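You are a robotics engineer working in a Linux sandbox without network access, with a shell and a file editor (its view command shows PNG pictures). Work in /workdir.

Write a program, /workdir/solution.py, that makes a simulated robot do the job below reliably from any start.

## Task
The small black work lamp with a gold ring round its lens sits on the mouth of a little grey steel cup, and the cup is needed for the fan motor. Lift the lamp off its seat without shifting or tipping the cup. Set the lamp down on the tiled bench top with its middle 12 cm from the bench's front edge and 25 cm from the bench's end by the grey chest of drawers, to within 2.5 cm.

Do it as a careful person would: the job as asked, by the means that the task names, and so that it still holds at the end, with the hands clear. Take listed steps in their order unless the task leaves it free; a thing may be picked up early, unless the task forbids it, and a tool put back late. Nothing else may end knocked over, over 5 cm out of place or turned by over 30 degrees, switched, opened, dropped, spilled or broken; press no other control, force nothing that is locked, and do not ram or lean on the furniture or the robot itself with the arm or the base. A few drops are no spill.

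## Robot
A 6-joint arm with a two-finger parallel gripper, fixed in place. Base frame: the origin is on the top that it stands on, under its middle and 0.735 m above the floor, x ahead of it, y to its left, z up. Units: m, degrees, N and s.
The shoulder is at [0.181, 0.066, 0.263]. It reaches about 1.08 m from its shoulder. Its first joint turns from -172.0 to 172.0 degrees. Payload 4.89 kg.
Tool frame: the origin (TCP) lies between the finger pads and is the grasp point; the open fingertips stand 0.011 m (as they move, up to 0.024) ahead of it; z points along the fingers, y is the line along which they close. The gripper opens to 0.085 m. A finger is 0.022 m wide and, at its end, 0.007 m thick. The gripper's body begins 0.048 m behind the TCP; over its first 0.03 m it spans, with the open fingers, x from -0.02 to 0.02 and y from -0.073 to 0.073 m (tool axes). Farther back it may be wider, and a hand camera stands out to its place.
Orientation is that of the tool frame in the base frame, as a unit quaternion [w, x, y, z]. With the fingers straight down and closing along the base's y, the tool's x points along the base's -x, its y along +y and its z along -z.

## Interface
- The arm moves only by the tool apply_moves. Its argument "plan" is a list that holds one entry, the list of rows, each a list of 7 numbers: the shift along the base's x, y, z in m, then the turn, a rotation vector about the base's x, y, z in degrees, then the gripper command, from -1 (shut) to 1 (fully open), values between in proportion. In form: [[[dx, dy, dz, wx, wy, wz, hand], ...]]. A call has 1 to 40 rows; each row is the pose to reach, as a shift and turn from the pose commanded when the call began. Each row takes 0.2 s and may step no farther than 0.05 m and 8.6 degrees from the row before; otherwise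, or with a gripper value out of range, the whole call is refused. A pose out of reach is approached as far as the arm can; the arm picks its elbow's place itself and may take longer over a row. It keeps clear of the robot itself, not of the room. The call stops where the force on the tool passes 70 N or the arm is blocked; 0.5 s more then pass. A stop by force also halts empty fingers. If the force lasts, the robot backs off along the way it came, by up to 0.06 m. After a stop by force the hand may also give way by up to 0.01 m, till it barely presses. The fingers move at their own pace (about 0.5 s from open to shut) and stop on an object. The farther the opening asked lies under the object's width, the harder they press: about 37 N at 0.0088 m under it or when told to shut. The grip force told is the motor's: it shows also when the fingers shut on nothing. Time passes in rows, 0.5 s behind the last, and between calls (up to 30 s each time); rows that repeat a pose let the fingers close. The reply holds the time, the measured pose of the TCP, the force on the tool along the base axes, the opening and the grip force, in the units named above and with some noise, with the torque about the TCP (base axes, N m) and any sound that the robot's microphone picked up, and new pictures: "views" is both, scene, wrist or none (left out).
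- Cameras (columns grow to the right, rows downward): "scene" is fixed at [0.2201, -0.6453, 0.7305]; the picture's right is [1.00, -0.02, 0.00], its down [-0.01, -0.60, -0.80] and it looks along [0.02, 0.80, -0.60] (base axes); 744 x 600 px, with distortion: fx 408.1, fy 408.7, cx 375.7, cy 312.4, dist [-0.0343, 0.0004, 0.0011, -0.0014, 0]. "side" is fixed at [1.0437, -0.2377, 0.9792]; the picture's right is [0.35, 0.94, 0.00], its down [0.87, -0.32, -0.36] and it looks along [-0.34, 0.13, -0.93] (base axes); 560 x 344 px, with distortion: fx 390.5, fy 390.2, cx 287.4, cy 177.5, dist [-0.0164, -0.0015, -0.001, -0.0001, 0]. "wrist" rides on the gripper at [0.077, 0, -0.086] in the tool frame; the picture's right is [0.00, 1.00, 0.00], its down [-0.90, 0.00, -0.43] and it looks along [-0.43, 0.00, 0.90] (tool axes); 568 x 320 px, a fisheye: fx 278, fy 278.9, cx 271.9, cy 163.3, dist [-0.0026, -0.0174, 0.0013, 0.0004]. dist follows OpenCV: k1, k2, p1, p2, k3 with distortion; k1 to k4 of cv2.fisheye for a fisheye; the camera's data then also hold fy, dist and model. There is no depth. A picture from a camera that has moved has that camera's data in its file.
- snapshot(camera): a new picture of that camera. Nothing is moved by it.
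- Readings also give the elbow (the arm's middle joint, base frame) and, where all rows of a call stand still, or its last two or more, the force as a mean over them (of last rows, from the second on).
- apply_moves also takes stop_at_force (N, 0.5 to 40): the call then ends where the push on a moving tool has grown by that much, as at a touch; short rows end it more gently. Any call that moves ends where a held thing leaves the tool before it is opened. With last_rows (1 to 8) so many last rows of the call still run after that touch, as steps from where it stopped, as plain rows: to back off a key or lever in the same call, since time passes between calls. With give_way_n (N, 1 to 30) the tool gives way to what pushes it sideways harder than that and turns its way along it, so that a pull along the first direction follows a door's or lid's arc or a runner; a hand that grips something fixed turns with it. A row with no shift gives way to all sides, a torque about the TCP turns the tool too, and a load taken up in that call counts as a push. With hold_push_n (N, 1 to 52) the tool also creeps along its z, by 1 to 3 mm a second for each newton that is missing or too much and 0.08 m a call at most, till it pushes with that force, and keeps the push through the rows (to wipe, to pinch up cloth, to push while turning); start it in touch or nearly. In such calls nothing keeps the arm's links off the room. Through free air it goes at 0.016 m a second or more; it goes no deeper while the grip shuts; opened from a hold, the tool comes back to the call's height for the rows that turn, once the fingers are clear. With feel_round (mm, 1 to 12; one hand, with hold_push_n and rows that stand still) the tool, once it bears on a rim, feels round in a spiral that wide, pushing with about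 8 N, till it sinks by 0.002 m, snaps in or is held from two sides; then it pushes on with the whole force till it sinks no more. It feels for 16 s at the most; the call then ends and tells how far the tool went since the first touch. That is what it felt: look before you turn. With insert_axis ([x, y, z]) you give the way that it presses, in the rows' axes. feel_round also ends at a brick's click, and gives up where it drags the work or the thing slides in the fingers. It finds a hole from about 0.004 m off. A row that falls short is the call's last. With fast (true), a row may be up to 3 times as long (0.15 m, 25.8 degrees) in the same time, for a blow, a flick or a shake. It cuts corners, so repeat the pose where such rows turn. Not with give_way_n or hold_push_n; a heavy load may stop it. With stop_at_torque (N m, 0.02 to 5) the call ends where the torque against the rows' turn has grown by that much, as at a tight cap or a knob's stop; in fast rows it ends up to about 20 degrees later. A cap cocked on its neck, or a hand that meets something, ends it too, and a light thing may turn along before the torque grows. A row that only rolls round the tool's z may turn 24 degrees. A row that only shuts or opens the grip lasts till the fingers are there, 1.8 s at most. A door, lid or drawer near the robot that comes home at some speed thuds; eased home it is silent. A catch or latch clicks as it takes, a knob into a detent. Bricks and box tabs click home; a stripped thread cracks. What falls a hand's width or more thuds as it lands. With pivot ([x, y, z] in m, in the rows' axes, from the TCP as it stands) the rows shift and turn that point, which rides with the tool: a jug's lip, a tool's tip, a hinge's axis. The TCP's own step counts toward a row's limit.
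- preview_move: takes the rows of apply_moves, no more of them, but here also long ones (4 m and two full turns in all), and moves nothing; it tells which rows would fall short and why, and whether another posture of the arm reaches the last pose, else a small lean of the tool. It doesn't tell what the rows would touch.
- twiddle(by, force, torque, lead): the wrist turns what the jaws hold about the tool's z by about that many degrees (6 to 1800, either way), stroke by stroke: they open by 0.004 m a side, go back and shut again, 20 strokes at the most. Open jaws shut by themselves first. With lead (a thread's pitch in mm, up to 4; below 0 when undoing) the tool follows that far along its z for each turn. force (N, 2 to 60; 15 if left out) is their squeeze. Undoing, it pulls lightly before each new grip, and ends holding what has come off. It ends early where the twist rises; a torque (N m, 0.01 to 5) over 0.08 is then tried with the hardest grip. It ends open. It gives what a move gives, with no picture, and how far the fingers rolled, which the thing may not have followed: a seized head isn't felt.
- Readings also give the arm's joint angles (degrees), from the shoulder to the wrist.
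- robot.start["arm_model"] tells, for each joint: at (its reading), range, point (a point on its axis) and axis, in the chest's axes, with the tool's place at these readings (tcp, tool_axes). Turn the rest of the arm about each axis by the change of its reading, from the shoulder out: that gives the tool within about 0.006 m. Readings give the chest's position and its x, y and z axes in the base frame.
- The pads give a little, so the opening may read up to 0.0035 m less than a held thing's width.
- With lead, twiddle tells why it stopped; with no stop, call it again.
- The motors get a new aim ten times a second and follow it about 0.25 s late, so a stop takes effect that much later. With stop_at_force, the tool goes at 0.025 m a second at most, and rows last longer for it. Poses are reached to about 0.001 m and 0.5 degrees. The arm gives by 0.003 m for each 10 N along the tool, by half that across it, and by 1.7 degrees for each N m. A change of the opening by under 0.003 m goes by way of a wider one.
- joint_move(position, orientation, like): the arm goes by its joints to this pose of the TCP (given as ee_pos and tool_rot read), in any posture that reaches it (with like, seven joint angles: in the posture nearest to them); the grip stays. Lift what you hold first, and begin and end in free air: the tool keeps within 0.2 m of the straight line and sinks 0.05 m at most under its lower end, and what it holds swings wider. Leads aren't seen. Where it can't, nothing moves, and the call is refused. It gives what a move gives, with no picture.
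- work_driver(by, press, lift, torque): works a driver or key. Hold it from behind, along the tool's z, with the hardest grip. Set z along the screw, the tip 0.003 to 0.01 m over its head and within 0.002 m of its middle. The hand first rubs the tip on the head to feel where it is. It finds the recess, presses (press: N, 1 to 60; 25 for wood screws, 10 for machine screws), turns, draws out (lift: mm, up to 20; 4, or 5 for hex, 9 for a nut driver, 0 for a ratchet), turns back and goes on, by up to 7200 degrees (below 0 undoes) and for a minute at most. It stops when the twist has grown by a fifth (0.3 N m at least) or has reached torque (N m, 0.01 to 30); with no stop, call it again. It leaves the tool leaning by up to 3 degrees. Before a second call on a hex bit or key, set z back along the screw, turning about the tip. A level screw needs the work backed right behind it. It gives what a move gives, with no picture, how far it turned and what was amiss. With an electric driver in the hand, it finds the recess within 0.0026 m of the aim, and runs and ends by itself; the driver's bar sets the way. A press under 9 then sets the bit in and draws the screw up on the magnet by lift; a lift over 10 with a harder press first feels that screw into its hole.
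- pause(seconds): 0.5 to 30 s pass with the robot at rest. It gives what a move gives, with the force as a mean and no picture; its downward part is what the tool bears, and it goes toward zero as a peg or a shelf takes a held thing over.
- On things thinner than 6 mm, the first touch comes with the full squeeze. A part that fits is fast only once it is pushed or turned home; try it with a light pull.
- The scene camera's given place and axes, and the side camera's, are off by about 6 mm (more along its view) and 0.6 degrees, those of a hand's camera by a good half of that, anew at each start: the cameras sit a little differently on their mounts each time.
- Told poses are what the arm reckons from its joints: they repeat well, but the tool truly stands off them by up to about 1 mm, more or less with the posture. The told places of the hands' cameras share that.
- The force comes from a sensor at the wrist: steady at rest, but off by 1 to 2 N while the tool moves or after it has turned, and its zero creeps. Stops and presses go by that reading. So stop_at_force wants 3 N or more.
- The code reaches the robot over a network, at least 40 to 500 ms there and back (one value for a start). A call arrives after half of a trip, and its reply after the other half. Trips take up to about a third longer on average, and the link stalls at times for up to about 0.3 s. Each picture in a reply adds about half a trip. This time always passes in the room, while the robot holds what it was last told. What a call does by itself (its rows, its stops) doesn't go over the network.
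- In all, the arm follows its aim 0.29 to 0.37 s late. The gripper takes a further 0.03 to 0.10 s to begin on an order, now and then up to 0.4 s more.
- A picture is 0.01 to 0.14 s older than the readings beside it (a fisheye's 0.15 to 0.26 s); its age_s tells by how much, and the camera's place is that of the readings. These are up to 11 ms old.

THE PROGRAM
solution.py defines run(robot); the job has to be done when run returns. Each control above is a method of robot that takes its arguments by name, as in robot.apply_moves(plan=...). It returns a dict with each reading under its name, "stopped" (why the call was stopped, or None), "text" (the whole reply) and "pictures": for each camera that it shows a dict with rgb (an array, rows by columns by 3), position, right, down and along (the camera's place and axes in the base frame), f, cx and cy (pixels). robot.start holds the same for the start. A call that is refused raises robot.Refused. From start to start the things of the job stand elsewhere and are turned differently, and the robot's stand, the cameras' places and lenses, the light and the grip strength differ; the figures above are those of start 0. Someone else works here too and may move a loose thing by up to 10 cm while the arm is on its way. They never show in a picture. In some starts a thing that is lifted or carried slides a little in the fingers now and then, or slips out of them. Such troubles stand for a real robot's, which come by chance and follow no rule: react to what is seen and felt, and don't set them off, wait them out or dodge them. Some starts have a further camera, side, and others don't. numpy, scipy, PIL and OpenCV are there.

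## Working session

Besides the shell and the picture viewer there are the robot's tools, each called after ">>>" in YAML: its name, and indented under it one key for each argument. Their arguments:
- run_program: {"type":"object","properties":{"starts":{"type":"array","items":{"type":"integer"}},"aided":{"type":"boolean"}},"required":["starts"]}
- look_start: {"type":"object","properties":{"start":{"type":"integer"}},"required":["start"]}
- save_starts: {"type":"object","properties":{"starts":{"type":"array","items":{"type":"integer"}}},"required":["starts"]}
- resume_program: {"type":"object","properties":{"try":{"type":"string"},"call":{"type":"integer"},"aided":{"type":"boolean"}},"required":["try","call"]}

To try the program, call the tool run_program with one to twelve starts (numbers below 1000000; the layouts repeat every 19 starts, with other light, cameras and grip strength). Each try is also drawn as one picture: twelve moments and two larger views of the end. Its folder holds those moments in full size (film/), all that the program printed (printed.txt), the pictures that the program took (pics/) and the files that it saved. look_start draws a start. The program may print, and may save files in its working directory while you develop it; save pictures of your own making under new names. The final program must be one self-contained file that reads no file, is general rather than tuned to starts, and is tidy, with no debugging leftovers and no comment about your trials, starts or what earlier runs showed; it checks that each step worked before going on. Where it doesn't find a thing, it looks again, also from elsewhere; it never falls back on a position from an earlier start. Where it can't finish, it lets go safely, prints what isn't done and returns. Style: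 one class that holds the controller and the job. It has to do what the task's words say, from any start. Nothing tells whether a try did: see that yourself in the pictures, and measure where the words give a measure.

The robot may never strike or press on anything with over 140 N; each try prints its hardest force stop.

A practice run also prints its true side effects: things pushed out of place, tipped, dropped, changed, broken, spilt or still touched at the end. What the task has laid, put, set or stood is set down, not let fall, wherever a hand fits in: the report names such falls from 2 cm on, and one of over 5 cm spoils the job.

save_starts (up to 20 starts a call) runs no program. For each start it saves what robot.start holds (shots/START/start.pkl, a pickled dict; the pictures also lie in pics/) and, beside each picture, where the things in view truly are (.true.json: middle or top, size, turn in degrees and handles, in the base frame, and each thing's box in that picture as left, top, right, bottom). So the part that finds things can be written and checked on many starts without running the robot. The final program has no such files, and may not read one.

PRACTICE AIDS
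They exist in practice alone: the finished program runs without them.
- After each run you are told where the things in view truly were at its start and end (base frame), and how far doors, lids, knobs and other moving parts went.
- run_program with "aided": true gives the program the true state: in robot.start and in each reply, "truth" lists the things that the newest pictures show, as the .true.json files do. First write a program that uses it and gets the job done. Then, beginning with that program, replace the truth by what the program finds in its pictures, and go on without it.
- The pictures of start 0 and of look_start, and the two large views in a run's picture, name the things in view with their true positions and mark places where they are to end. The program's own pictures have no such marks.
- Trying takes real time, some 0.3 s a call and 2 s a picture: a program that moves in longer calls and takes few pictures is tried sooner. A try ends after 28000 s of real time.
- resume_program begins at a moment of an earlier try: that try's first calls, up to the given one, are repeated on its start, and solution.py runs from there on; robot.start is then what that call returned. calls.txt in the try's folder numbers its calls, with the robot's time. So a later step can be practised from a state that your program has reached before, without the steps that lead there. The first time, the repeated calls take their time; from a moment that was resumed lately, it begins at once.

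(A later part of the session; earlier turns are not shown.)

```bash
cd /workdir; cut -c1-420 runs/004_start0/printed.txt; ls runs/004_start0 runs/004_start0/pics | head -100 | tr '\n' ' '
cat > dev/sheet.py <<'EOF'
import sys,cv2,numpy as np,glob
def sheet(ims,cols,out,scale=1):
    ims=list(ims)
    while len(ims)%cols: ims.append(ims[0]*0)
    im=np.vstack([np.hstack(ims[i:i+cols]) for i in range(0,len(ims),cols)])
    if scale!=1: im=cv2.resize(im,None,fx=scale,fy=scale,interpolation=cv2.INTER_AREA if scale<1 else cv2.INTER_CUBIC)
    cv2.imwrite(out,im)
if __name__=='__main__':
    run,cols,scale,out=sys.argv[1],int(sys.argv[2]),float(sys.argv[3]),sys.argv[4]
    fs=sorted(glob.glob(run+'/pics/*_wrist.png'))
    if len(sys.argv)>5: fs=[f for f in fs if int(f.split('/')[-1][:3]) in map(int,sys.argv[5:])]
    ims=[]
    for f in fs:
        im=cv2.imread(f); cv2.putText(im,f.split('/')[-1][:3],(30,25),0,.7,(0,255,0),2); ims.append(im)
    sheet(ims,cols,out,scale)
EOF
python3 dev/sheet.py runs/004_start0 3 1 view/a.jpg $(seq 1 12);python3 dev/sheet.py runs/004_start0 3 1 view/b.jpg $(seq 13 40)
```

```text
[ 0.396 -0.338  0.33 ] 180 0 [0.3956, -0.3376, 0.3302] [-61.5, -2.4, 0.0, 109.5, 107.2, 90.0, -61.5] None 1.8 [-0.3, 0.3, 0.4]
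[ 0.6  -0.02  0.33] 90 0 [0.6003, -0.02, 0.3301] [-16.4, 6.6, 0.0, 100.1, 106.7, 90.1, 73.7] None 6.1 [2.2, -3.1, 1.5]
[ 0.6  -0.02  0.3 ] 5 20 [0.5991, -0.02, 0.3003] [-20.5, 0.1, 0.0, 119.1, 137.3, 81.4, 155.8] None 10.4 [3.8, -4.4, 2.8]
clock: 10.4
ee_pos: [0.5991, -0.02, 0.3003]
tool_rot: [-0.01, 0.984, 0.044, 0.173]
force: [3.8, -4.4, 2.8]
mean force: [3.95, -4.2, 2.84]
moment: [0.73, 0.35, -0.04]
gripper_width: 0.0851
grip_force: 0.0
joint angles: [-20.5, 0.1, 0.0, 119.1, 137.3, 81.4, 155.8]
elbow: [0.063, 0.006, 0.6881]
joints allow a turn about the tool's z of: [20.0, -330.0]
chest position: [-0.0001, -0.0, 0.263]
chest axes: [[1.0, 0.0, 0.0], [0.0, 1.0, 0.0], [0.0, 0.0, 1.0]]
[ 0.7  -0.02  0.27] 5 35 [0.7008, -0.0195, 0.2695] [-18.9, 14.7, 0.0, 116.9, 164.4, 76.8, 160.1] None 12.4 [3.8, -4.4, 3.1]
[ 0.8  -0.02  0.27] 5 35 [0.7999, -0.0206, 0.2699] [-15.8, 26.1, 0.0, 100.0, 159.5, 78.5, 162.8] None 14.4 [4.3, -3.9, 3.0]
[ 0.9  -0.02  0.27] 5 35 [0.9002, -0.0196, 0.2701] [-13.6, 37.9, 0.0, 80.4, 151.8, 79.4, 164.2] None 16.4 [3.9, -3.9, 3.1]
[ 1.   -0.02  0.27] 5 35 [0.9993, -0.02, 0.2697] [-12.0, 51.5, 0.0, 55.7, 141.0, 80.2, 166.3] None 18.3 [3.8, -4.2, 2.9]
[ 1.08 -0.02  0.27] 5 35 [1.0803, -0.02, 0.2696] [-10.8, 69.2, 0.0, 21.0, 124.2, 81.0, 166.6] None 20.3 [3.6, -4.3, 3.3]
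[ 1.08 -0.02  0.25] 5 50 [1.0801, -0.0206, 0.2505] [-11.7, 64.7, 0.0, 42.3, 156.1, 77.4, 169.3] None 22.3 [3.9, -3.7, 3.5]
[ 1.08 -0.1   0.25] 0 50 [1.0801, -0.0996, 0.2506] [-16.0, 65.6, 0.0, 40.1, 154.3, 77.6, 169.4] None 24.1 [4.4, -3.4, 3.3]
[1.08 0.06 0.25] 8 50 [1.0799, 0.06, 0.2498] [-6.8, 65.0, 0.0, 41.7, 155.9, 78.9, 170.1] None 26.2 [4.2, -4.6, 3.3]
[ 1.08 -0.02  0.15] 5 50 [1.0797, -0.02, 0.1495] [-11.7, 71.8, 0.0, 43.1, 163.7, 77.1, 169.1] None 28.4 [4.4, -3.7, 3.6]
[ 0.763 -0.006  0.158] 0 35 [0.7633, -0.0057, 0.1579] [-14.3, 33.6, 0.0, 110.4, 178.1, 81.8, 168.3] None 31.4 [4.4, -4.3, 3.0]
[ 0.743 -0.006  0.098] 0 35 [0.7427, -0.0065, 0.0982] [-14.8, 39.4, 0.0, 114.1, 187.4, 82.0, 167.6] None 33.1 [4.1, -3.8, 3.2]
[ 0.723 -0.006  0.078] 0 35 [0.7234, -0.0061, 0.0788] [-15.5, 40.8, 0.0, 117.2, 191.8, 81.2, 167.3] None 34.7 [4.4, -4.0, 3.5]
[ 0.663 -0.006  0.078] 0 60 [0.6625, -0.0054, 0.0771] [-20.8, 55.9, 0.0, 129.3, 243.9, 72.0, 169.8] None 37.1 [4.3, -3.6, 3.7]
[ 0.763 -0.006  0.118] 0 0 [0.7636, -0.006, 0.1182] [-11.5, 39.9, 0.0, 85.7, 125.5, 89.9, 168.1] None 40.5 [3.7, -4.4, 2.0]
[ 0.763 -0.006  0.083] 0 0 [0.7628, -0.0061, 0.083] [-11.3, 42.7, 0.0, 86.9, 129.7, 90.4, 168.8] None 42.1 [3.4, -4.1, 2.7]
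[ 0.763 -0.006  0.083] 45 0 [0.763, -0.006, 0.0831] [-11.5, 42.8, 0.0, 86.8, 129.4, 89.8, 123.5] None 45.0 [3.2, -3.8, 2.0]
[ 0.763 -0.006  0.083] 90 0 [0.763, -0.0061, 0.083] [-11.5, 42.8, 0.0, 86.7, 129.3, 90.0, 78.7] None 48.0 [2.4, -2.9, 1.4]
[ 0.763 -0.006  0.083] 135 0 [0.7629, -0.006, 0.0829] [-11.6, 42.6, 0.0, 87.2, 130.0, 89.7, 33.3] None 50.9 [1.3, -1.4, 0.9]
[ 0.763 -0.006  0.083] 180 0 [0.763, -0.0062, 0.0832] [-11.5, 42.7, 0.0, 86.9, 129.5, 90.1, -11.5] None 54.0 [-0.3, 0.1, 0.0]
[ 0.763 -0.006  0.083] 225 0 [0.763, -0.0062, 0.083] [-11.5, 42.7, 0.0, 86.9, 129.6, 90.1, -56.5] None 56.9 [-1.3, 1.5, -0.4]
[ 0.763 -0.006  0.083] 270 0 [0.763, -0.0054, 0.0828] [-11.4, 42.8, 0.0, 86.9, 129.6, 90.1, -101.4] None 59.9 [-2.6, 2.7, -0.9]
[ 0.763 -0.006  0.083] 315 0 [0.7632, -0.0058, 0.0827] [-11.5, 42.8, 0.0, 86.7, 129.3, 89.9, -146.5] None 62.9 [-3.4, 3.5, -1.4]
[ 0.763 -0.006  0.118] 270 0 [0.7631, -0.0066, 0.1185] [-11.4, 39.7, 0.0, 86.2, 126.1, 90.3, -101.7] None 65.8 [-2.5, 3.2, -1.0]
[ 0.763 -0.026  0.083] 270 -30 [0.7634, -0.0261, 0.0831] [-22.6, 45.6, 0.0, 83.4, 116.3, 62.3, -115.9] None 68.1 [-2.1, 2.0, -0.9]
[0.763 0.024 0.088] 270 30 [0.7622, 0.024, 0.0878] [0.9, 46.5, 0.0, 84.6, 130.7, 120.0, -88.6] None 71.5 [-3.1, 2.7, -1.2]
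[ 0.763 -0.006  0.118] 180 0 [0.7635, -0.0058, 0.1185] [-11.6, 39.9, 0.0, 85.7, 125.5, 89.6, -11.7] None 76.1 [0.0, -0.2, 0.0]
[ 0.743 -0.006  0.083] 180 -30 [0.743, -0.0059, 0.0828] [-14.2, 40.0, 0.0, 111.8, 181.1, 83.3, -12.6] None 78.4 [0.7, -0.4, -0.8]
[ 0.763 -0.006  0.118] 90 0 [0.7625, -0.0061, 0.1175] [-11.5, 39.8, 0.0, 86.0, 125.9, 90.0, 78.6] None 83.0 [2.5, -2.8, 1.4]
[0.763 0.014 0.083] 90 -25 [0.7633, 0.0139, 0.0831] [-1.5, 45.8, 0.0, 85.5, 132.1, 115.0, 88.0] None 85.2 [2.2, -3.1, 0.5]
clock: 85.2
ee_pos: [0.7633, 0.0139, 0.0831]
tool_rot: [0.154, 0.688, 0.692, -0.152]
force: [2.2, -3.1, 0.5]
mean force: [2.21, -3.38, 0.63]
moment: [0.46, 0.11, -0.3]
gripper_width: 0.0851
grip_force: 0.0
joint angles: [-1.5, 45.8, 0.0, 85.5, 132.1, 115.0, 88.0]
elbow: [0.365, -0.001, 0.5589]
joints allow a turn about the tool's z of: [80.0, -260.0]
chest position: [-0.0001, -0.0, 0.263]
chest axes: [[1.0, 0.0, 0.0], [0.0, 1.0, 0.0], [0.0, 0.0, 1.0]] ['stopped', 'text', 'clock', 'ee_pos', 'tool_rot', 'force', 'mean force', 'moment', 'gripper_width', 'grip_force', 'joint angles', 'elbow', "joints allow a turn about the tool's z of", 'chest position', 'chest axes', 'truth', 'pictures'] ['scene', 'wrist']
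dict_keys(['stopped', 'text', 'taken', 'truth', 'pictures'])
{'stopped': None, 'text': 'would fall short: row 1 (row 1: joint 3 at its end (1 is at the shoulder); short by 0.284 m and 0.0 degrees; no clear posture reaches the last pose from here)', 'would fall short': 'row 1 (row 1: joint 3 at its end (1 is at the shoulder); short by 0.284 m and 0.0 degrees; no clear posture reaches the last pose from here)', 'truth': [{'name': 'small work lamp', 'centre': [0.763, -0.006, 0.03
runs/004_start0: calls.txt film film.png pics printed.txt solution.py  runs/004_start0/pics: 000_scene.json 000_scene.png 000_side.json 000_side.png 000_wrist.json 000_wrist.png 004_wrist.json 004_wrist.png 005_wrist.json 005_wrist.png 007_wrist.json 007_wrist.png 008_wrist.json 008_wrist.png 009_wrist.json 009_wrist.png 011_wrist.json 011_wrist.png 012_wrist.json 012_wrist.png 013_wrist.json 013_wrist.png 015_wrist.json 015_wrist.png 016_wrist.json 016_wrist.png 017_wrist.json 017_wrist.png 019_wrist.json 019_wrist.png 020_wrist.json 020_wrist.png 021_wrist.json 021_wrist.png 023_wrist.json 023_wrist.png 024_wrist.json 024_wrist.png 025_wrist.json 025_wrist.png 027_wrist.json 027_wrist.png 028_wrist.json 028_wrist.png 030_wrist.json 030_wrist.png 031_wrist.json 031_wrist.png 033_wrist.json 033_wrist.png 034_wrist.json 034_wrist.png 037_wrist.json 037_wrist.png 039_wrist.json 039_wrist.png 042_wrist.json 042_wrist.png 045_scene.json 045_scene.png 045_wrist.json 045_wrist.png 046_side.json 046_side.png 
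```

View /workdir/view/a.jpg

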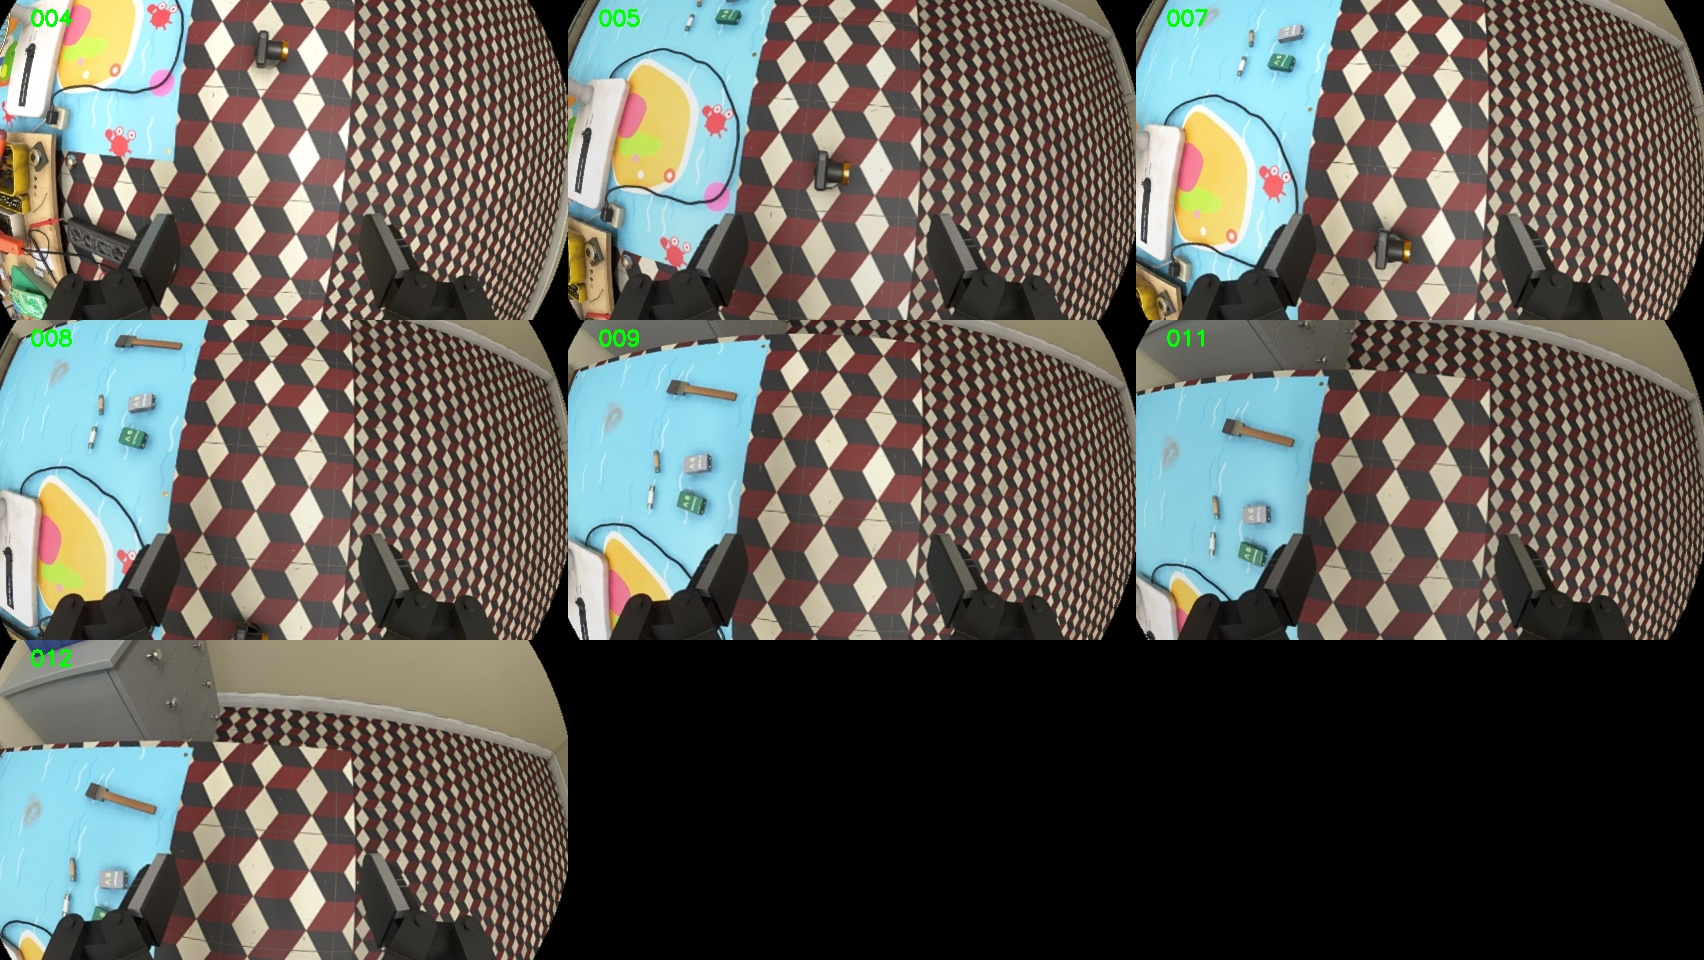

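View /workdir/view/b.jpg

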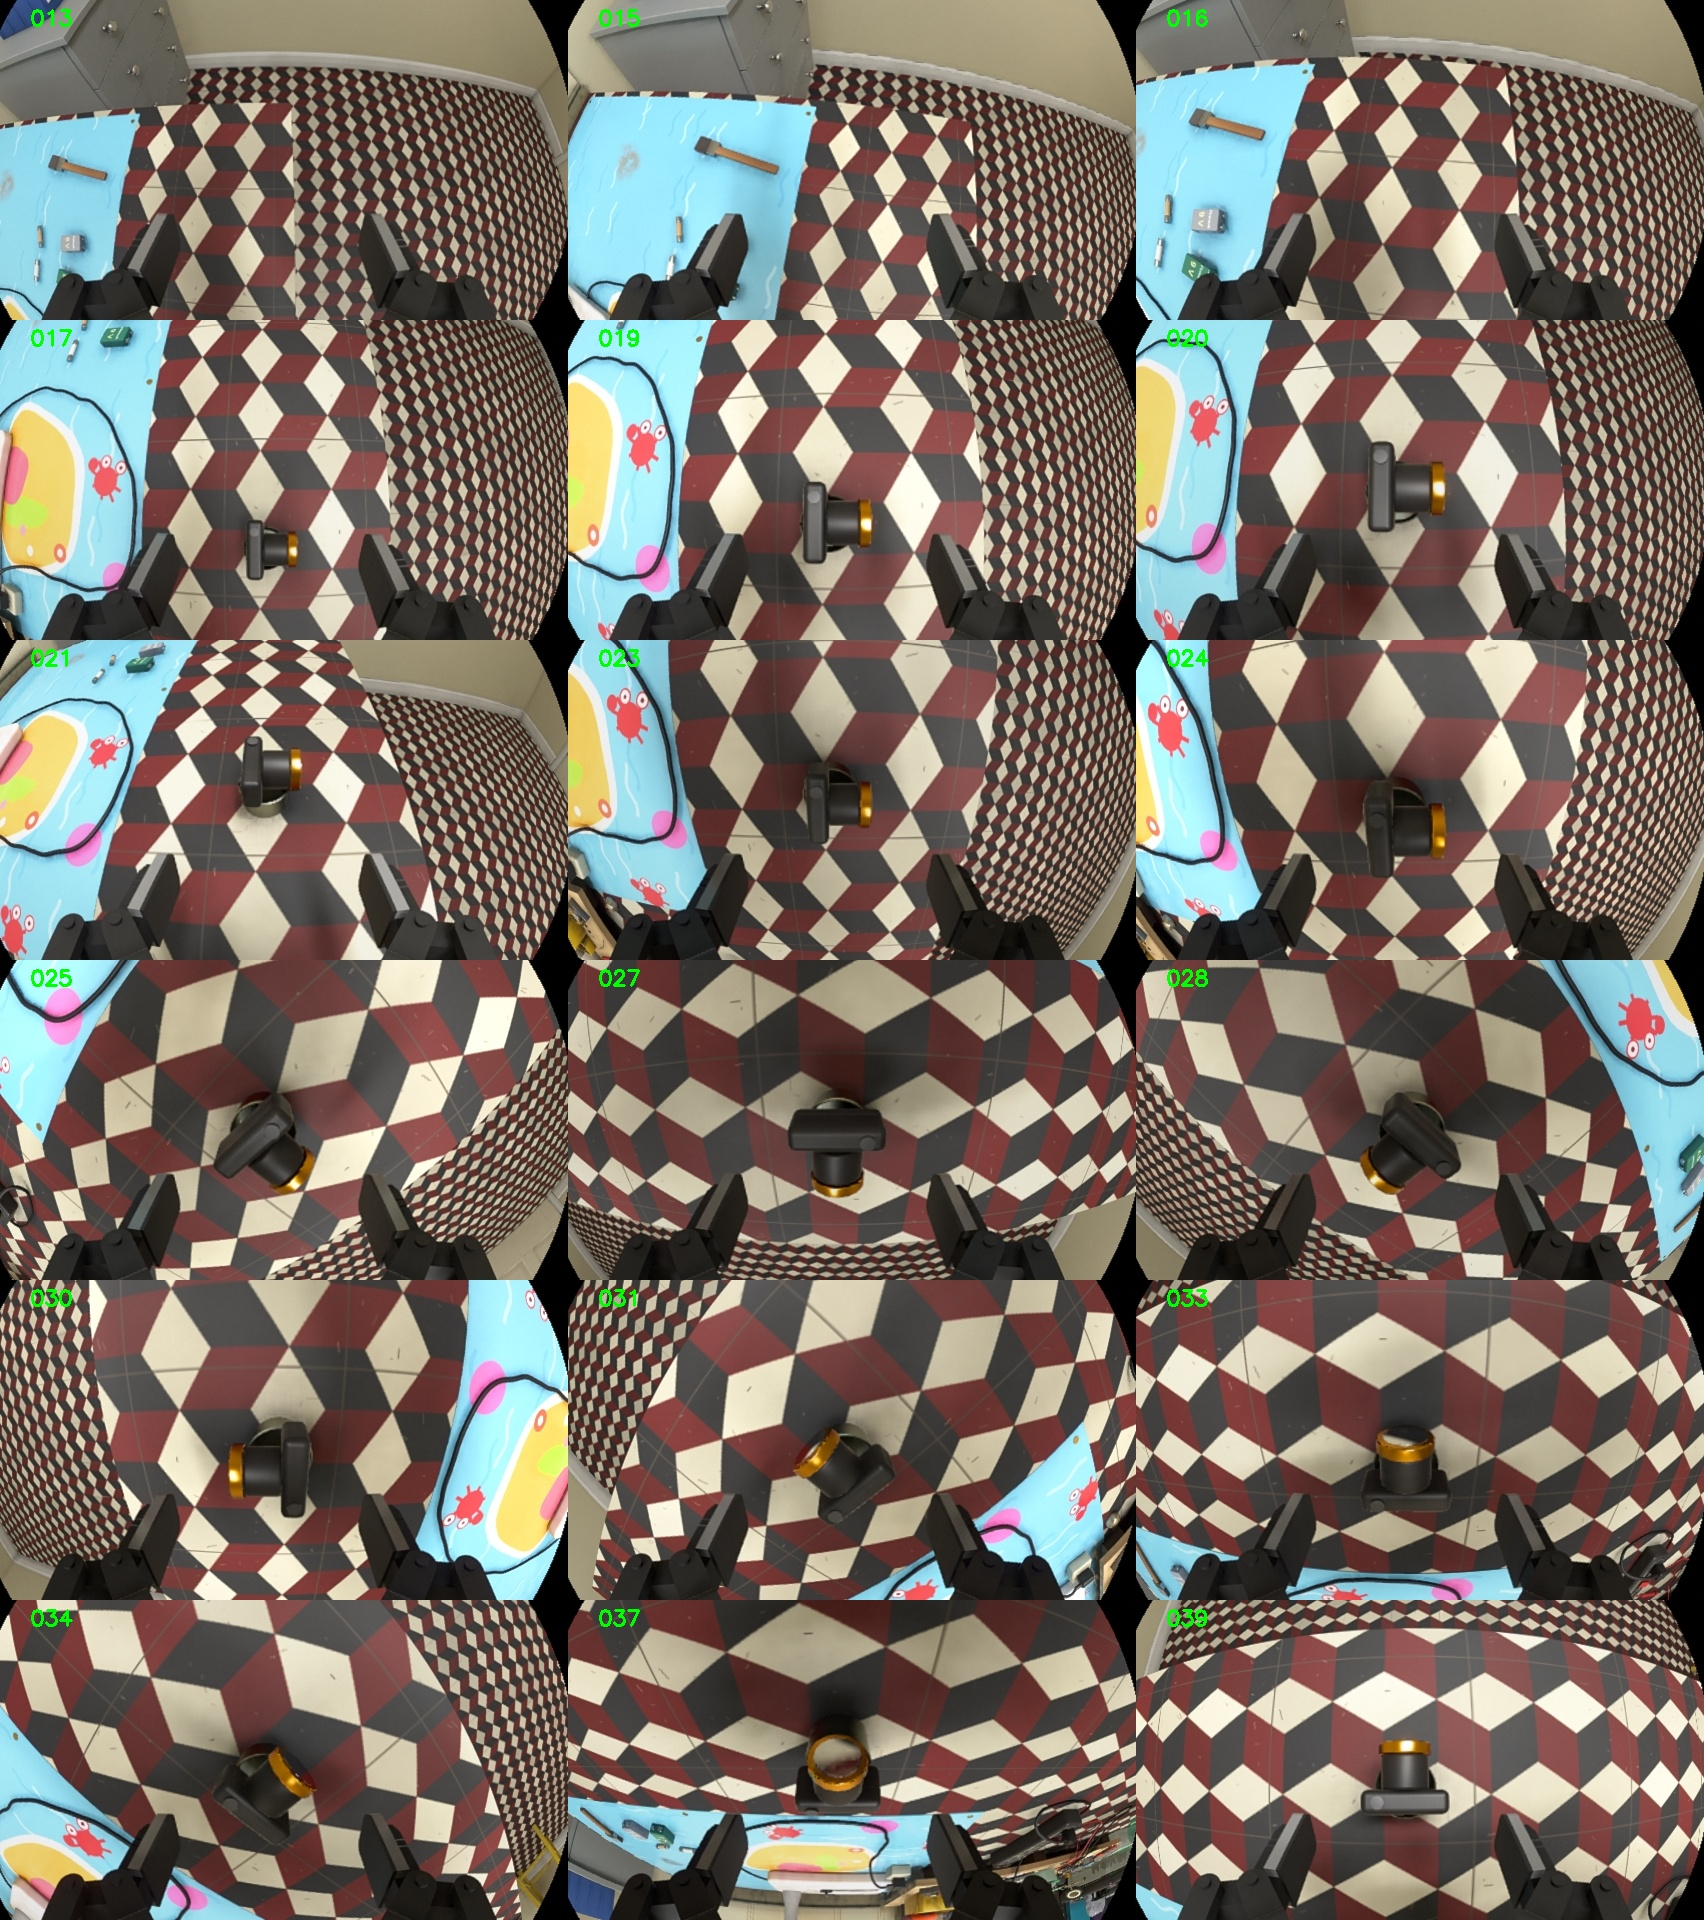

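```bash
cd /workdir; cat > dev/cam.py <<'EOF'
import json,cv2,numpy as np,glob
def load(run,n,c='wrist'):
    b=f'{run}/pics/{n:03d}_{c}'
    d=json.load(open(b+'.json')); d['rgb']=cv2.imread(b+'.png')[:,:,::-1].copy(); return d
def nums(run): return [int(f.split('/')[-1][:3]) for f in sorted(glob.glob(run+'/pics/*_wrist.png'))]
def proj(d,P):
    R=np.array([d['right'],d['down'],d['along']]); c=(np.asarray(P)-d['position'])@R.T
    r=np.hypot(c[...,0],c[...,1])+1e-12; th=np.arctan2(r,c[...,2]); k=d['dist']
    t=th*(1+k[0]*th**2+k[1]*th**4+k[2]*th**6+k[3]*th**8)/r
    return np.stack([d['f']*c[...,0]*t+d['cx'],d['fy']*c[...,1]*t+d['cy']],-1)
def plane(d,o,a,b,na,nb,interp=cv2.INTER_CUBIC):
    P=np.array(o)+np.arange(na)[None,:,None]*np.array(a)+np.arange(nb)[:,None,None]*np.array(b)
    uv=proj(d,P).astype(np.float32)
    return cv2.remap(d['rgb'],uv[...,0],uv[...,1],interp)
EOF
cd dev; python3 -c "
from cam import *; from sheet import sheet
run='../runs/004_start0'; L=np.array([.763,-.006,.038]); s=.000125
ims=[]
for n,a,b,o in [(20,(1,0,0),(0,-1,0),0),(39,(1,0,0),(0,-1,0),0),(37,(1,0,0),(0,0,-1),(0,-.018,0)),(45,(-1,0,0),(0,0,-1),(0,.02,0)),(42,(0,-1,0),(0,0,-1),0),(21,(0,-1,0),(-.7,0,-.7),0)]:
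    a=np.array(a);b=np.array(b)
    im=plane(load(run,n),L+o-.04*a-.04*b,a*s,b*s,640,640)[:,:,::-1]
    im=(255*(im/255.)**.6).astype(np.uint8).copy()
    for k in range(0,640,80):
        for l in range(0,640,80): cv2.drawMarker(im,(k,l),(0,255,0),0,8)
    ims.append(im)
sheet(ims,3,'../view/a.jpg')
"
```

```text
(no output)
```

View /workdir/view/a.jpg

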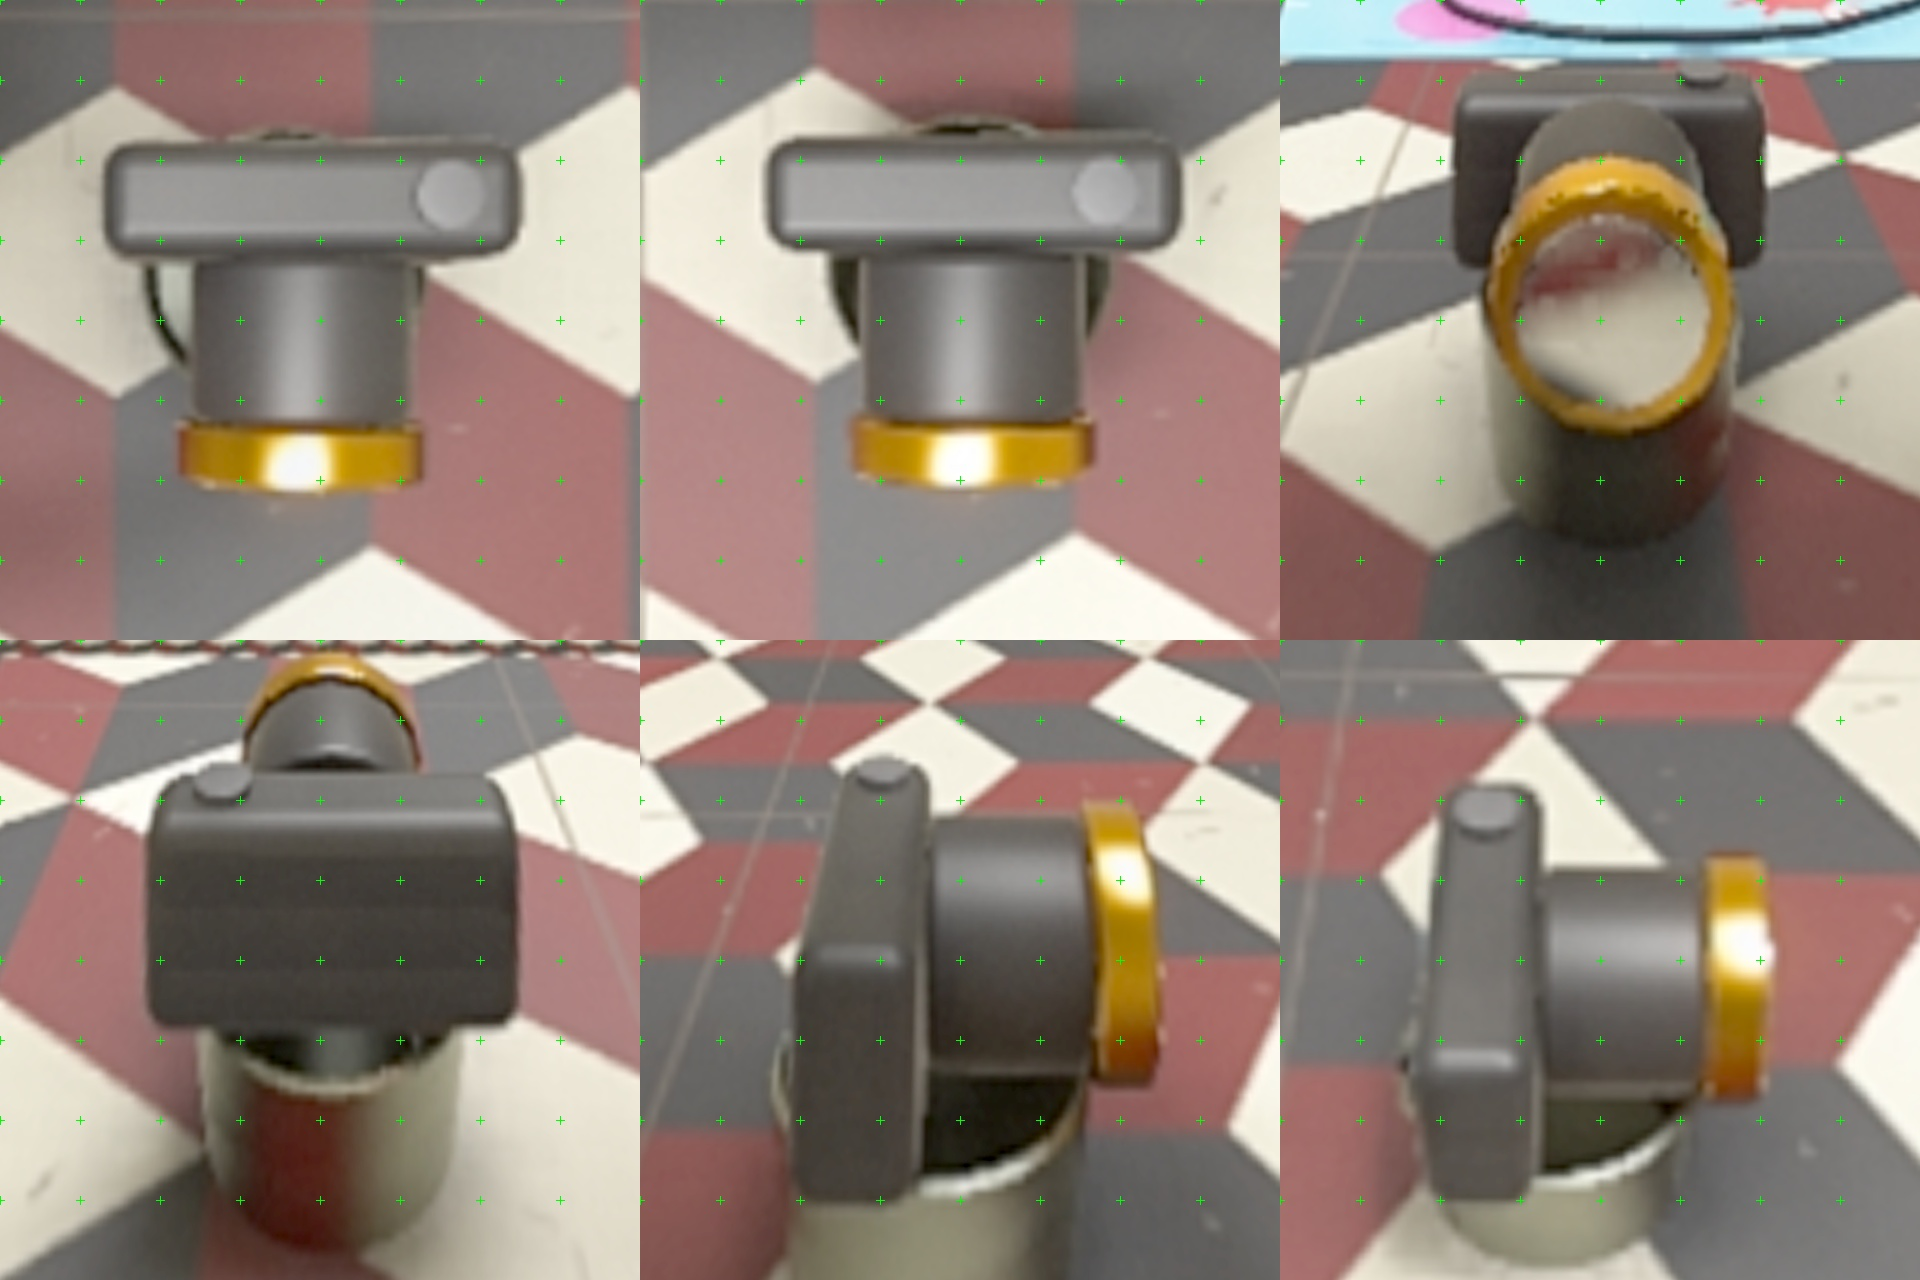

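```bash
cd /workdir; cat > solution.py <<'EOF'
import numpy as np, pickle, json
from scipy.spatial.transform import Rotation as Rot
def tool(head,tilt):
    return Rot.from_euler('z',head,degrees=True)*Rot.from_euler('y',-tilt,degrees=True)*Rot.from_euler('x',180,degrees=True)
class J:
    def __init__(s,robot):
        s.r=robot; s.last=robot.start; s.head=180.; s.tilt=0.; s.hand=1; s.log=[]
    def T(s,n='small work lamp'):
        t=[t for t in s.last['truth'] if t['name']==n]
        return t[0] if t else None
    def rep(s,tag):
        l=s.T(); c=s.T('steel motor cap')
        print(tag,s.last['clock'],s.last['ee_pos'],s.last['joint angles'][-1],s.last['stopped'],s.last.get('mean force'),s.last['gripper_width'],s.last['grip_force'],'L',l['centre'],l['yaw'],l['tilt'],'C',c and c['centre'],[ (k,v) for k,v in s.last.items() if 'sound' in k or 'heard' in k])
        if 'wrist' in s.last['pictures']: s.log.append((tag,s.last))
    def go(s,tag,p,head,tilt,views='wrist',step=.04,**kw):
        p0=np.array(s.last['ee_pos']); w,x,y,z=s.last['tool_rot']; R0=Rot.from_quat([x,y,z,w]); p=np.array(p,float)
        n=int(max(1,np.ceil(np.linalg.norm(p-p0)/step),np.ceil(np.hypot(head-s.head,tilt-s.tilt)/6)))
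        rows=[]
        for k in list(range(1,n+1))+[n,n]:
            a=k/n; R=tool(s.head+a*(head-s.head),s.tilt+a*(tilt-s.tilt))
            rows.append([*(a*(p-p0)),*(R*R0.inv()).as_rotvec(degrees=True),s.hand])
        rows=[[float(v) for v in r] for r in rows]
        s.last=s.r.apply_moves(plan=[rows],views=views,**kw); s.head=head; s.tilt=tilt
        s.rep(tag)
    def grip(s,tag,ws,views='none'):
        rows=[[0,0,0,0,0,0,w/.0425-1] for w in ws]; s.hand=rows[-1][-1]
        s.last=s.r.apply_moves(plan=[rows],views=views); s.rep(tag)
def run(robot):
    j=J(robot); j.rep('start')
    p=robot.start['ee_pos']
    j.go('a',[.58,-.02,.32],90,0,'none')
    j.go('s',[.7,-.02,.27],3,35)
    for x in (.85,1.0):
        j.go('s',[x,-.02,.27],3,35)
    j.go('s',[1.07,.03,.25],3,45)
    j.go('s',[1.07,-.09,.20],0,45)
    for h in (.09,.04,.04):
        L=np.array(j.T()['centre']); yaw=j.T()['yaw']+.5
        G=L+[-.005,0,.0125]
        j.go('hover',G+[0,0,h],yaw,36)
    j.go('down',G,yaw,36,step=.01,stop_at_force=6)
    j.grip('pre',[.055,.055],'wrist')
    j.grip('close',[.050,.046,.042,.038,.030,.030,.030],'wrist')
    j.go('lift',G+[0,0,.015],yaw,36,step=.004)
    bx=j.T('tiled bench top')['top'][0]
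    Q=np.array([bx+.74-.005,-.01,G[2]])
    j.go('carry',Q+[0,0,.015],0,36,step=.02)
    j.go('lower',Q+[0,0,-.016],0,36,step=.01)
    j.go('touch',Q+[0,0,-.028],0,36,step=.001,stop_at_force=4,views='none')
    print(j.last['text'])
    j.grip('open',[.04,.046,.055,.07,.07])
    j.go('up',Q+[-.03,0,.07],0,36,step=.015)
    pickle.dump(j.log,open('log.pkl','wb'))
EOF
```

```text
(no output)
```

>>> run_program:
  starts: [0,1,2,3,4,5,9,10,12,14,16,18]
  aided: true

```text
start 0: the program ran to its end; ended at 49 s after 18 calls; force stops 0; side effects: none; picture: runs/005_start0/film.png
truly, at the start (base frame, m): small work lamp middle [0.763, -0.006, 0.038], turned 0.0 degrees; tiled bench top top [0.35, 0.0, 0.0], turned 0.0 degrees
truly, at the end (base frame, m): small work lamp middle [1.09, -0.009, 0.016], turned 0.0 degrees; tiled bench top top [0.35, 0.0, 0.0], turned 0.0 degrees; work lamp button middle [1.105, 0.004, 0.029], slid to -0.0 (shut 0.0, open 0.002); block battery middle [1.03, 0.209, 0.01], turned 170.0 degrees; block battery middle [1.09, 0.209, 0.01], turned -170.0 degrees; steel motor cap middle [0.763, 0.0, 0.011], turned 0.0 degrees; cartridge fuse middle [1.03, 0.298, 0.006], turned 0.0 degrees; cartridge fuse middle [1.091, 0.298, 0.006], turned 20.0 degrees; dusting brush middle [1.218, 0.239, 0.006], turned 80.0 degrees; fan cord middle [0.837, 0.273, 0.007]
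truly, parts that move: power strip switch turns from -12 (shut) to 12 (open) degrees: 12 at the start, 12 to 12 on the way, 12 at the end; work lamp button slides from 0 (shut) to 2 (open) mm: -0 at the start, -0 to -0 on the way, -0 at the end
 L [0.763, -0.006, 0.038] 0.0 1 C [0.763, 0.0, 0.011] []
s 17.2 [1.0698, -0.09, 0.1999] 169.1 None [4.29, -4.01, 3.39] 0.0851 0.0 L [0.763, -0.006, 0.038] 0.0 1 C [0.763, 0.0, 0.011] []
hover 20.4 [0.7583, -0.0057, 0.141] 168.0 None [3.39, -3.98, 2.92] 0.0851 0.1 L [0.763, -0.006, 0.038] 0.0 1 C [0.763, 0.0, 0.011] []
hover 22.1 [0.7577, -0.006, 0.0899] 167.4 None [4.12, -4.1, 3.17] 0.0851 0.0 L [0.763, -0.006, 0.038] 0.0 1 C [0.763, 0.0, 0.011] []
hover 23.7 [0.7581, -0.0058, 0.0908] 167.7 None [4.13, -4.2, 3.14] 0.0851 0.0 L [0.763, -0.006, 0.038] 0.0 1 C [0.763, 0.0, 0.011] []
down 26.7 [0.7583, -0.0062, 0.0509] 167.8 None [0.07, 0.15, 0.04] 0.0851 0.1 L [0.763, -0.006, 0.038] 0.0 1 C [0.763, 0.0, 0.011] []
pre 28.3 [0.7583, -0.0062, 0.0509] 167.8 None [0.02, 0.11, -0.02] 0.055 0.0 L [0.763, -0.006, 0.038] 0.0 1 C [0.763, 0.0, 0.011] []
close 30.9 [0.7582, -0.0062, 0.0509] 167.8 None [0.05, -0.08, 0.24] 0.0406 33.9 L [0.763, -0.006, 0.038] 0.0 0 C [0.763, 0.0, 0.011] []
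lift 33.1 [0.7583, -0.0061, 0.0652] 167.9 None [-0.07, 0.12, -1.01] 0.0406 34.6 L [0.763, -0.006, 0.052] 0.0 1 C [0.763, 0.0, 0.011] []
carry 37.8 [1.0844, -0.0101, 0.0655] 171.9 None [0.36, -0.02, -0.58] 0.0406 34.1 L [1.089, -0.009, 0.052] 0.0 0 C [0.763, 0.0, 0.011] []
lower 40.0 [1.0855, -0.0099, 0.0349] 172.6 None [0.12, 0.06, -0.64] 0.0406 34.0 L [1.09, -0.009, 0.022] 0.0 1 C [0.763, 0.0, 0.011] []
touch 42.9 [1.0849, -0.0099, 0.0289] 172.5 stopped in row 11: the force on the tool changed by as much as was asked; the commanded pose now lies on the row's line, as far along as the tool got None 0.0406 34.6 L [1.09, -0.009, 0.016] 0.0 1 C [0.763, 0.0, 0.011] []
clock: 42.9
ee_pos: [1.0849, -0.0099, 0.0289]
tool_rot: [-0.001, 0.951, -0.001, 0.309]
force: [0.2, 0.3, 0.9]
moment: [-0.06, 0.0, -0.02]
gripper_width: 0.0406
grip_force: 34.6
joint angles: [-9.4, 84.8, 0.0, 25.4, 145.9, 84.4, 172.5]
elbow: [0.479, -0.0621, 0.3021]
joints allow a turn about the tool's z of: [0.0, -340.0]
chest position: [-0.0001, -0.0, 0.263]
chest axes: [[1.0, 0.0, 0.0], [0.0, 1.0, 0.0], [0.0, 0.0, 1.0]]
stopped in row 11: the force on the tool changed by as much as was asked; the commanded pose now lies on the row's line, as far along as the tool got
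open 45.8 [1.0849, -0.0099, 0.0286] 172.6 None [-0.27, 0.18, 0.2] 0.0701 0.1 L [1.09, -0.009, 0.016] 0.0 0 C [0.763, 0.0, 0.011] []
up 48.5 [1.0548, -0.01, 0.1207] 172.1 None [-0.45, 0.04, -0.18] 0.0701 0.0 L [1.09, -0.009, 0.016] 0.0 0 C [0.763, 0.0, 0.011] []

start 1: the program ran to its end; ended at 40 s after 18 calls; force stops 0; side effects: none; picture: runs/005_start1/film.png
truly, at the start (base frame, m): small work lamp middle [0.976, -0.006, 0.038], turned 0.0 degrees; tiled bench top top [0.35, 0.0, 0.0], turned 0.0 degrees
truly, at the end (base frame, m): small work lamp middle [1.09, -0.01, 0.016], turned -1.0 degrees; tiled bench top top [0.35, 0.0, 0.0], turned 0.0 degrees; work lamp button middle [1.105, 0.003, 0.029], slid to -0.0 (shut 0.0, open 0.002); steel motor cap middle [0.976, 0.0, 0.011], turned 0.0 degrees; block battery middle [1.03, 0.209, 0.01], turned 170.0 degrees; block battery middle [1.09, 0.209, 0.01], turned -170.0 degrees; cartridge fuse middle [1.03, 0.298, 0.006], turned 0.0 degrees; cartridge fuse middle [1.091, 0.298, 0.006], turned 20.0 degrees; dusting brush middle [1.218, 0.239, 0.006], turned 80.0 degrees; fan cord middle [0.837, 0.273, 0.007]
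truly, parts that move: power strip switch turns from -12 (shut) to 12 (open) degrees: 12 at the start, 12 to 12 on the way, 12 at the end; work lamp button slides from 0 (shut) to 2 (open) mm: -0 at the start, -0 to -0 on the way, -0 at the end
, 2.32] 0.0853 0.2 L [0.976, -0.006, 0.038] 0.0 1 C [0.976, 0.0, 0.011] []
s 15.9 [1.07, -0.0905, 0.2002] 169.1 None [0.1, 1.94, 1.6] 0.0853 0.1 L [0.976, -0.006, 0.038] 0.0 1 C [0.976, 0.0, 0.011] []
hover 17.8 [0.9705, -0.0056, 0.1406] 171.0 None [-1.05, 2.59, 1.94] 0.0853 0.1 L [0.976, -0.006, 0.038] 0.0 1 C [0.976, 0.0, 0.011] []
hover 19.3 [0.9714, -0.0058, 0.0906] 171.0 None [-0.52, 2.71, 1.91] 0.0853 0.0 L [0.976, -0.006, 0.038] 0.0 1 C [0.976, 0.0, 0.011] []
hover 20.6 [0.9713, -0.006, 0.0905] 171.2 None [-0.62, 3.0, 1.78] 0.0853 0.1 L [0.976, -0.006, 0.038] 0.0 1 C [0.976, 0.0, 0.011] []
down 23.3 [0.971, -0.0061, 0.0508] 171.0 None [0.22, -0.58, 0.42] 0.0853 0.1 L [0.976, -0.006, 0.038] 0.0 1 C [0.976, 0.0, 0.011] []
pre 24.6 [0.971, -0.0061, 0.0508] 171.0 None [0.15, -0.77, 0.4] 0.0551 0.1 L [0.976, -0.006, 0.038] 0.0 1 C [0.976, 0.0, 0.011] []
close 26.9 [0.971, -0.0061, 0.0509] 171.0 None [0.22, -0.89, 0.69] 0.0412 40.0 L [0.976, -0.006, 0.038] 0.0 1 C [0.976, 0.0, 0.011] []
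lift 28.7 [0.9711, -0.0059, 0.0652] 171.0 None [0.34, -0.39, -1.0] 0.0412 41.0 L [0.976, -0.006, 0.052] 0.0 1 C [0.976, 0.0, 0.011] []
carry 31.0 [1.0843, -0.01, 0.0649] 171.9 None [0.67, -0.47, -0.37] 0.0412 41.1 L [1.089, -0.01, 0.052] 0.0 1 C [0.976, 0.0, 0.011] []
lower 32.9 [1.0851, -0.01, 0.0348] 172.6 None [-0.52, -0.56, -0.21] 0.0412 41.2 L [1.09, -0.01, 0.022] 0.0 1 C [0.976, 0.0, 0.011] []
touch 35.6 [1.0852, -0.01, 0.0287] 172.4 stopped in row 10: the force on the tool changed by as much as was asked; the commanded pose now lies on the row's line, as far along as the tool got None 0.0412 40.9 L [1.09, -0.01, 0.016] 0.0 1 C [0.976, 0.0, 0.011] []
clock: 35.6
ee_pos: [1.0852, -0.01, 0.0287]
tool_rot: [0.002, 0.951, 0.0, 0.309]
force: [0.8, -0.3, 0.6]
moment: [0.02, 0.07, 0.03]
gripper_width: 0.0412
grip_force: 40.9
joint angles: [-9.3, 84.9, 0.0, 25.1, 145.7, 84.7, 172.4]
elbow: [0.479, -0.062, 0.3008]
joints allow a turn about the tool's z of: [0.0, -340.0]
chest position: [-0.0, 0.0002, 0.2631]
chest axes: [[1.0, 0.0, 0.0], [0.0, 1.0, 0.0], [0.0, 0.0, 1.0]]
stopped in row 10: the force on the tool changed by as much as was asked; the commanded pose now lies on the row's line, as far along as the tool got
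open 37.4 [1.0852, -0.01, 0.0284] 172.4 None [0.65, -0.16, 0.11] 0.0705 0.0 L [1.09, -0.01, 0.016] -1.0 0 C [0.976, 0.0, 0.011] []
up 39.9 [1.0555, -0.0099, 0.1207] 172.3 None [0.47, 0.83, -0.95] 0.0705 0.1 L [1.09, -0.01, 0.016] -1.0 0 C [0.976, 0.0, 0.011] []

start 2: the program ran to its end; ended at 44 s after 18 calls; force stops 0; side effects: none; picture: runs/005_start2/film.png
truly, at the start (base frame, m): small work lamp middle [0.754, -0.006, 0.038], turned 0.0 degrees; tiled bench top top [0.3, 0.0, 0.0], turned 0.0 degrees; soldering gun plug middle [0.374, 0.168, 0.039], turned -9.0 degrees; power strip switch middle [0.38, 0.2, 0.03], turned to 12.0 degrees (shut -12.0, open 12.0); soldering gun cord middle [0.371, 0.229, 0.023]; power strip middle [0.387, 0.247, 0.014], turned -9.0 degrees; red analogue probe middle [0.416, 0.381, 0.049], turned -71.0 degrees; steel wire middle [0.45, 0.397, 0.047], turned 0.0 degrees; black analogue probe middle [0.321, 0.403, 0.049], turned -148.0 degrees; paper scrap middle [0.331, 0.416, 0.045], its own corners [[0.318, 0.381, 0.045], [0.361, 0.394, 0.045], [0.344, 0.452, 0.045], [0.301, 0.439, 0.045]], 100% lying open; thermostat middle [0.536, 0.39, 0.055], turned 35.0 degrees; red multimeter probe middle [0.234, 0.32, 0.004], turned 160.0 degrees; white connector middle [0.3, 0.43, 0.051], turned 0.0 degrees; soldering gun trigger middle [0.347, 0.488, 0.1], slid to -0.0 (shut 0.0, open 0.004); steel cap middle [0.527, 0.341, 0.008], turned 0.0 degrees; power circuit board middle [0.239, 0.444, 0.094], turned 13.0 degrees
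truly, at the end (base frame, m): small work lamp middle [1.041, -0.01, 0.016], turned 0.0 degrees; tiled bench top top [0.3, 0.0, 0.0], turned 0.0 degrees; work lamp button middle [1.056, 0.003, 0.029], slid to -0.0 (shut 0.0, open 0.002); block battery middle [0.98, 0.209, 0.01], turned 170.0 degrees; block battery middle [1.04, 0.209, 0.01], turned -170.0 degrees; steel motor cap middle [0.754, 0.0, 0.011], turned 0.0 degrees; cartridge fuse middle [0.98, 0.298, 0.006], turned 0.0 degrees; cartridge fuse middle [1.041, 0.298, 0.006], turned 20.0 degrees; dusting brush middle [1.168, 0.239, 0.006], turned 80.0 degrees; fan cord middle [0.787, 0.273, 0.007]
truly, parts that move: power strip switch turns from -12 (shut) to 12 (open) degrees: 12 at the start, 12 to 12 on the way, 12 at the end; soldering gun trigger slides from 0 (shut) to 4 (open) mm: -0 at the start, -0 to -0 on the way, -0 at the end; work lamp button slides from 0 (shut) to 2 (open) mm: -0 at the start, -0 to -0 on the way, -0 at the end
.19] 0.085 0.1 L [0.754, -0.006, 0.038] 0.0 1 C [0.754, 0.0, 0.011] []
s 16.1 [1.0702, -0.0906, 0.2005] 169.1 None [0.16, 3.69, -5.12] 0.085 0.0 L [0.754, -0.006, 0.038] 0.0 1 C [0.754, 0.0, 0.011] []
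hover 19.1 [0.7495, -0.0054, 0.1404] 167.8 None [-0.55, 3.97, -4.56] 0.085 0.0 L [0.754, -0.006, 0.038] 0.0 1 C [0.754, 0.0, 0.011] []
hover 20.7 [0.7485, -0.0062, 0.0903] 167.1 None [0.32, 3.84, -4.43] 0.085 0.0 L [0.754, -0.006, 0.038] 0.0 1 C [0.754, 0.0, 0.011] []
hover 22.1 [0.7496, -0.0062, 0.0904] 167.7 None [0.13, 3.56, -4.27] 0.085 0.1 L [0.754, -0.006, 0.038] 0.0 1 C [0.754, 0.0, 0.011] []
down 24.8 [0.7486, -0.0059, 0.0502] 167.1 None [0.59, 0.68, -0.73] 0.085 0.0 L [0.754, -0.006, 0.038] 0.0 1 C [0.754, 0.0, 0.011] []
pre 26.2 [0.7486, -0.006, 0.0502] 167.1 None [0.69, 0.57, -0.7] 0.0554 0.1 L [0.754, -0.006, 0.038] 0.0 1 C [0.754, 0.0, 0.011] []
close 28.6 [0.7486, -0.0059, 0.0503] 167.1 None [0.69, 0.53, -0.37] 0.041 20.5 L [0.754, -0.006, 0.038] 1.0 0 C [0.754, 0.0, 0.011] []
lift 30.6 [0.7487, -0.0063, 0.0656] 167.6 None [0.07, 0.32, -1.32] 0.041 20.5 L [0.754, -0.006, 0.053] 0.0 0 C [0.754, 0.0, 0.011] []
carry 34.7 [1.0351, -0.0089, 0.0654] 171.9 None [0.61, 0.52, -1.3] 0.041 20.6 L [1.041, -0.009, 0.053] 0.0 0 C [0.754, 0.0, 0.011] []
lower 36.7 [1.0351, -0.0108, 0.0343] 171.6 None [0.32, 0.58, -0.87] 0.041 20.3 L [1.041, -0.011, 0.022] 0.0 1 C [0.754, 0.0, 0.011] []
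touch 39.5 [1.0349, -0.0099, 0.0281] 172.2 stopped in row 11: the force on the tool changed by as much as was asked; the commanded pose now lies on the row's line, as far along as the tool got None 0.041 20.5 L [1.041, -0.01, 0.016] 0.0 0 C [0.754, 0.0, 0.011] []
clock: 39.5
ee_pos: [1.0349, -0.0099, 0.0281]
tool_rot: [0.002, 0.951, -0.002, 0.31]
force: [-0.5, 0.0, 0.5]
moment: [0.02, -0.07, 0.0]
gripper_width: 0.041
grip_force: 20.5
joint angles: [-9.8, 74.6, 0.0, 47.8, 158.1, 84.6, 172.2]
elbow: [0.465, -0.063, 0.3759]
joints allow a turn about the tool's z of: [0.0, -340.0]
chest position: [0.0, 0.0, 0.2628]
chest axes: [[1.0, 0.0, 0.0], [0.0, 1.0, 0.0], [0.0, 0.0, 1.0]]
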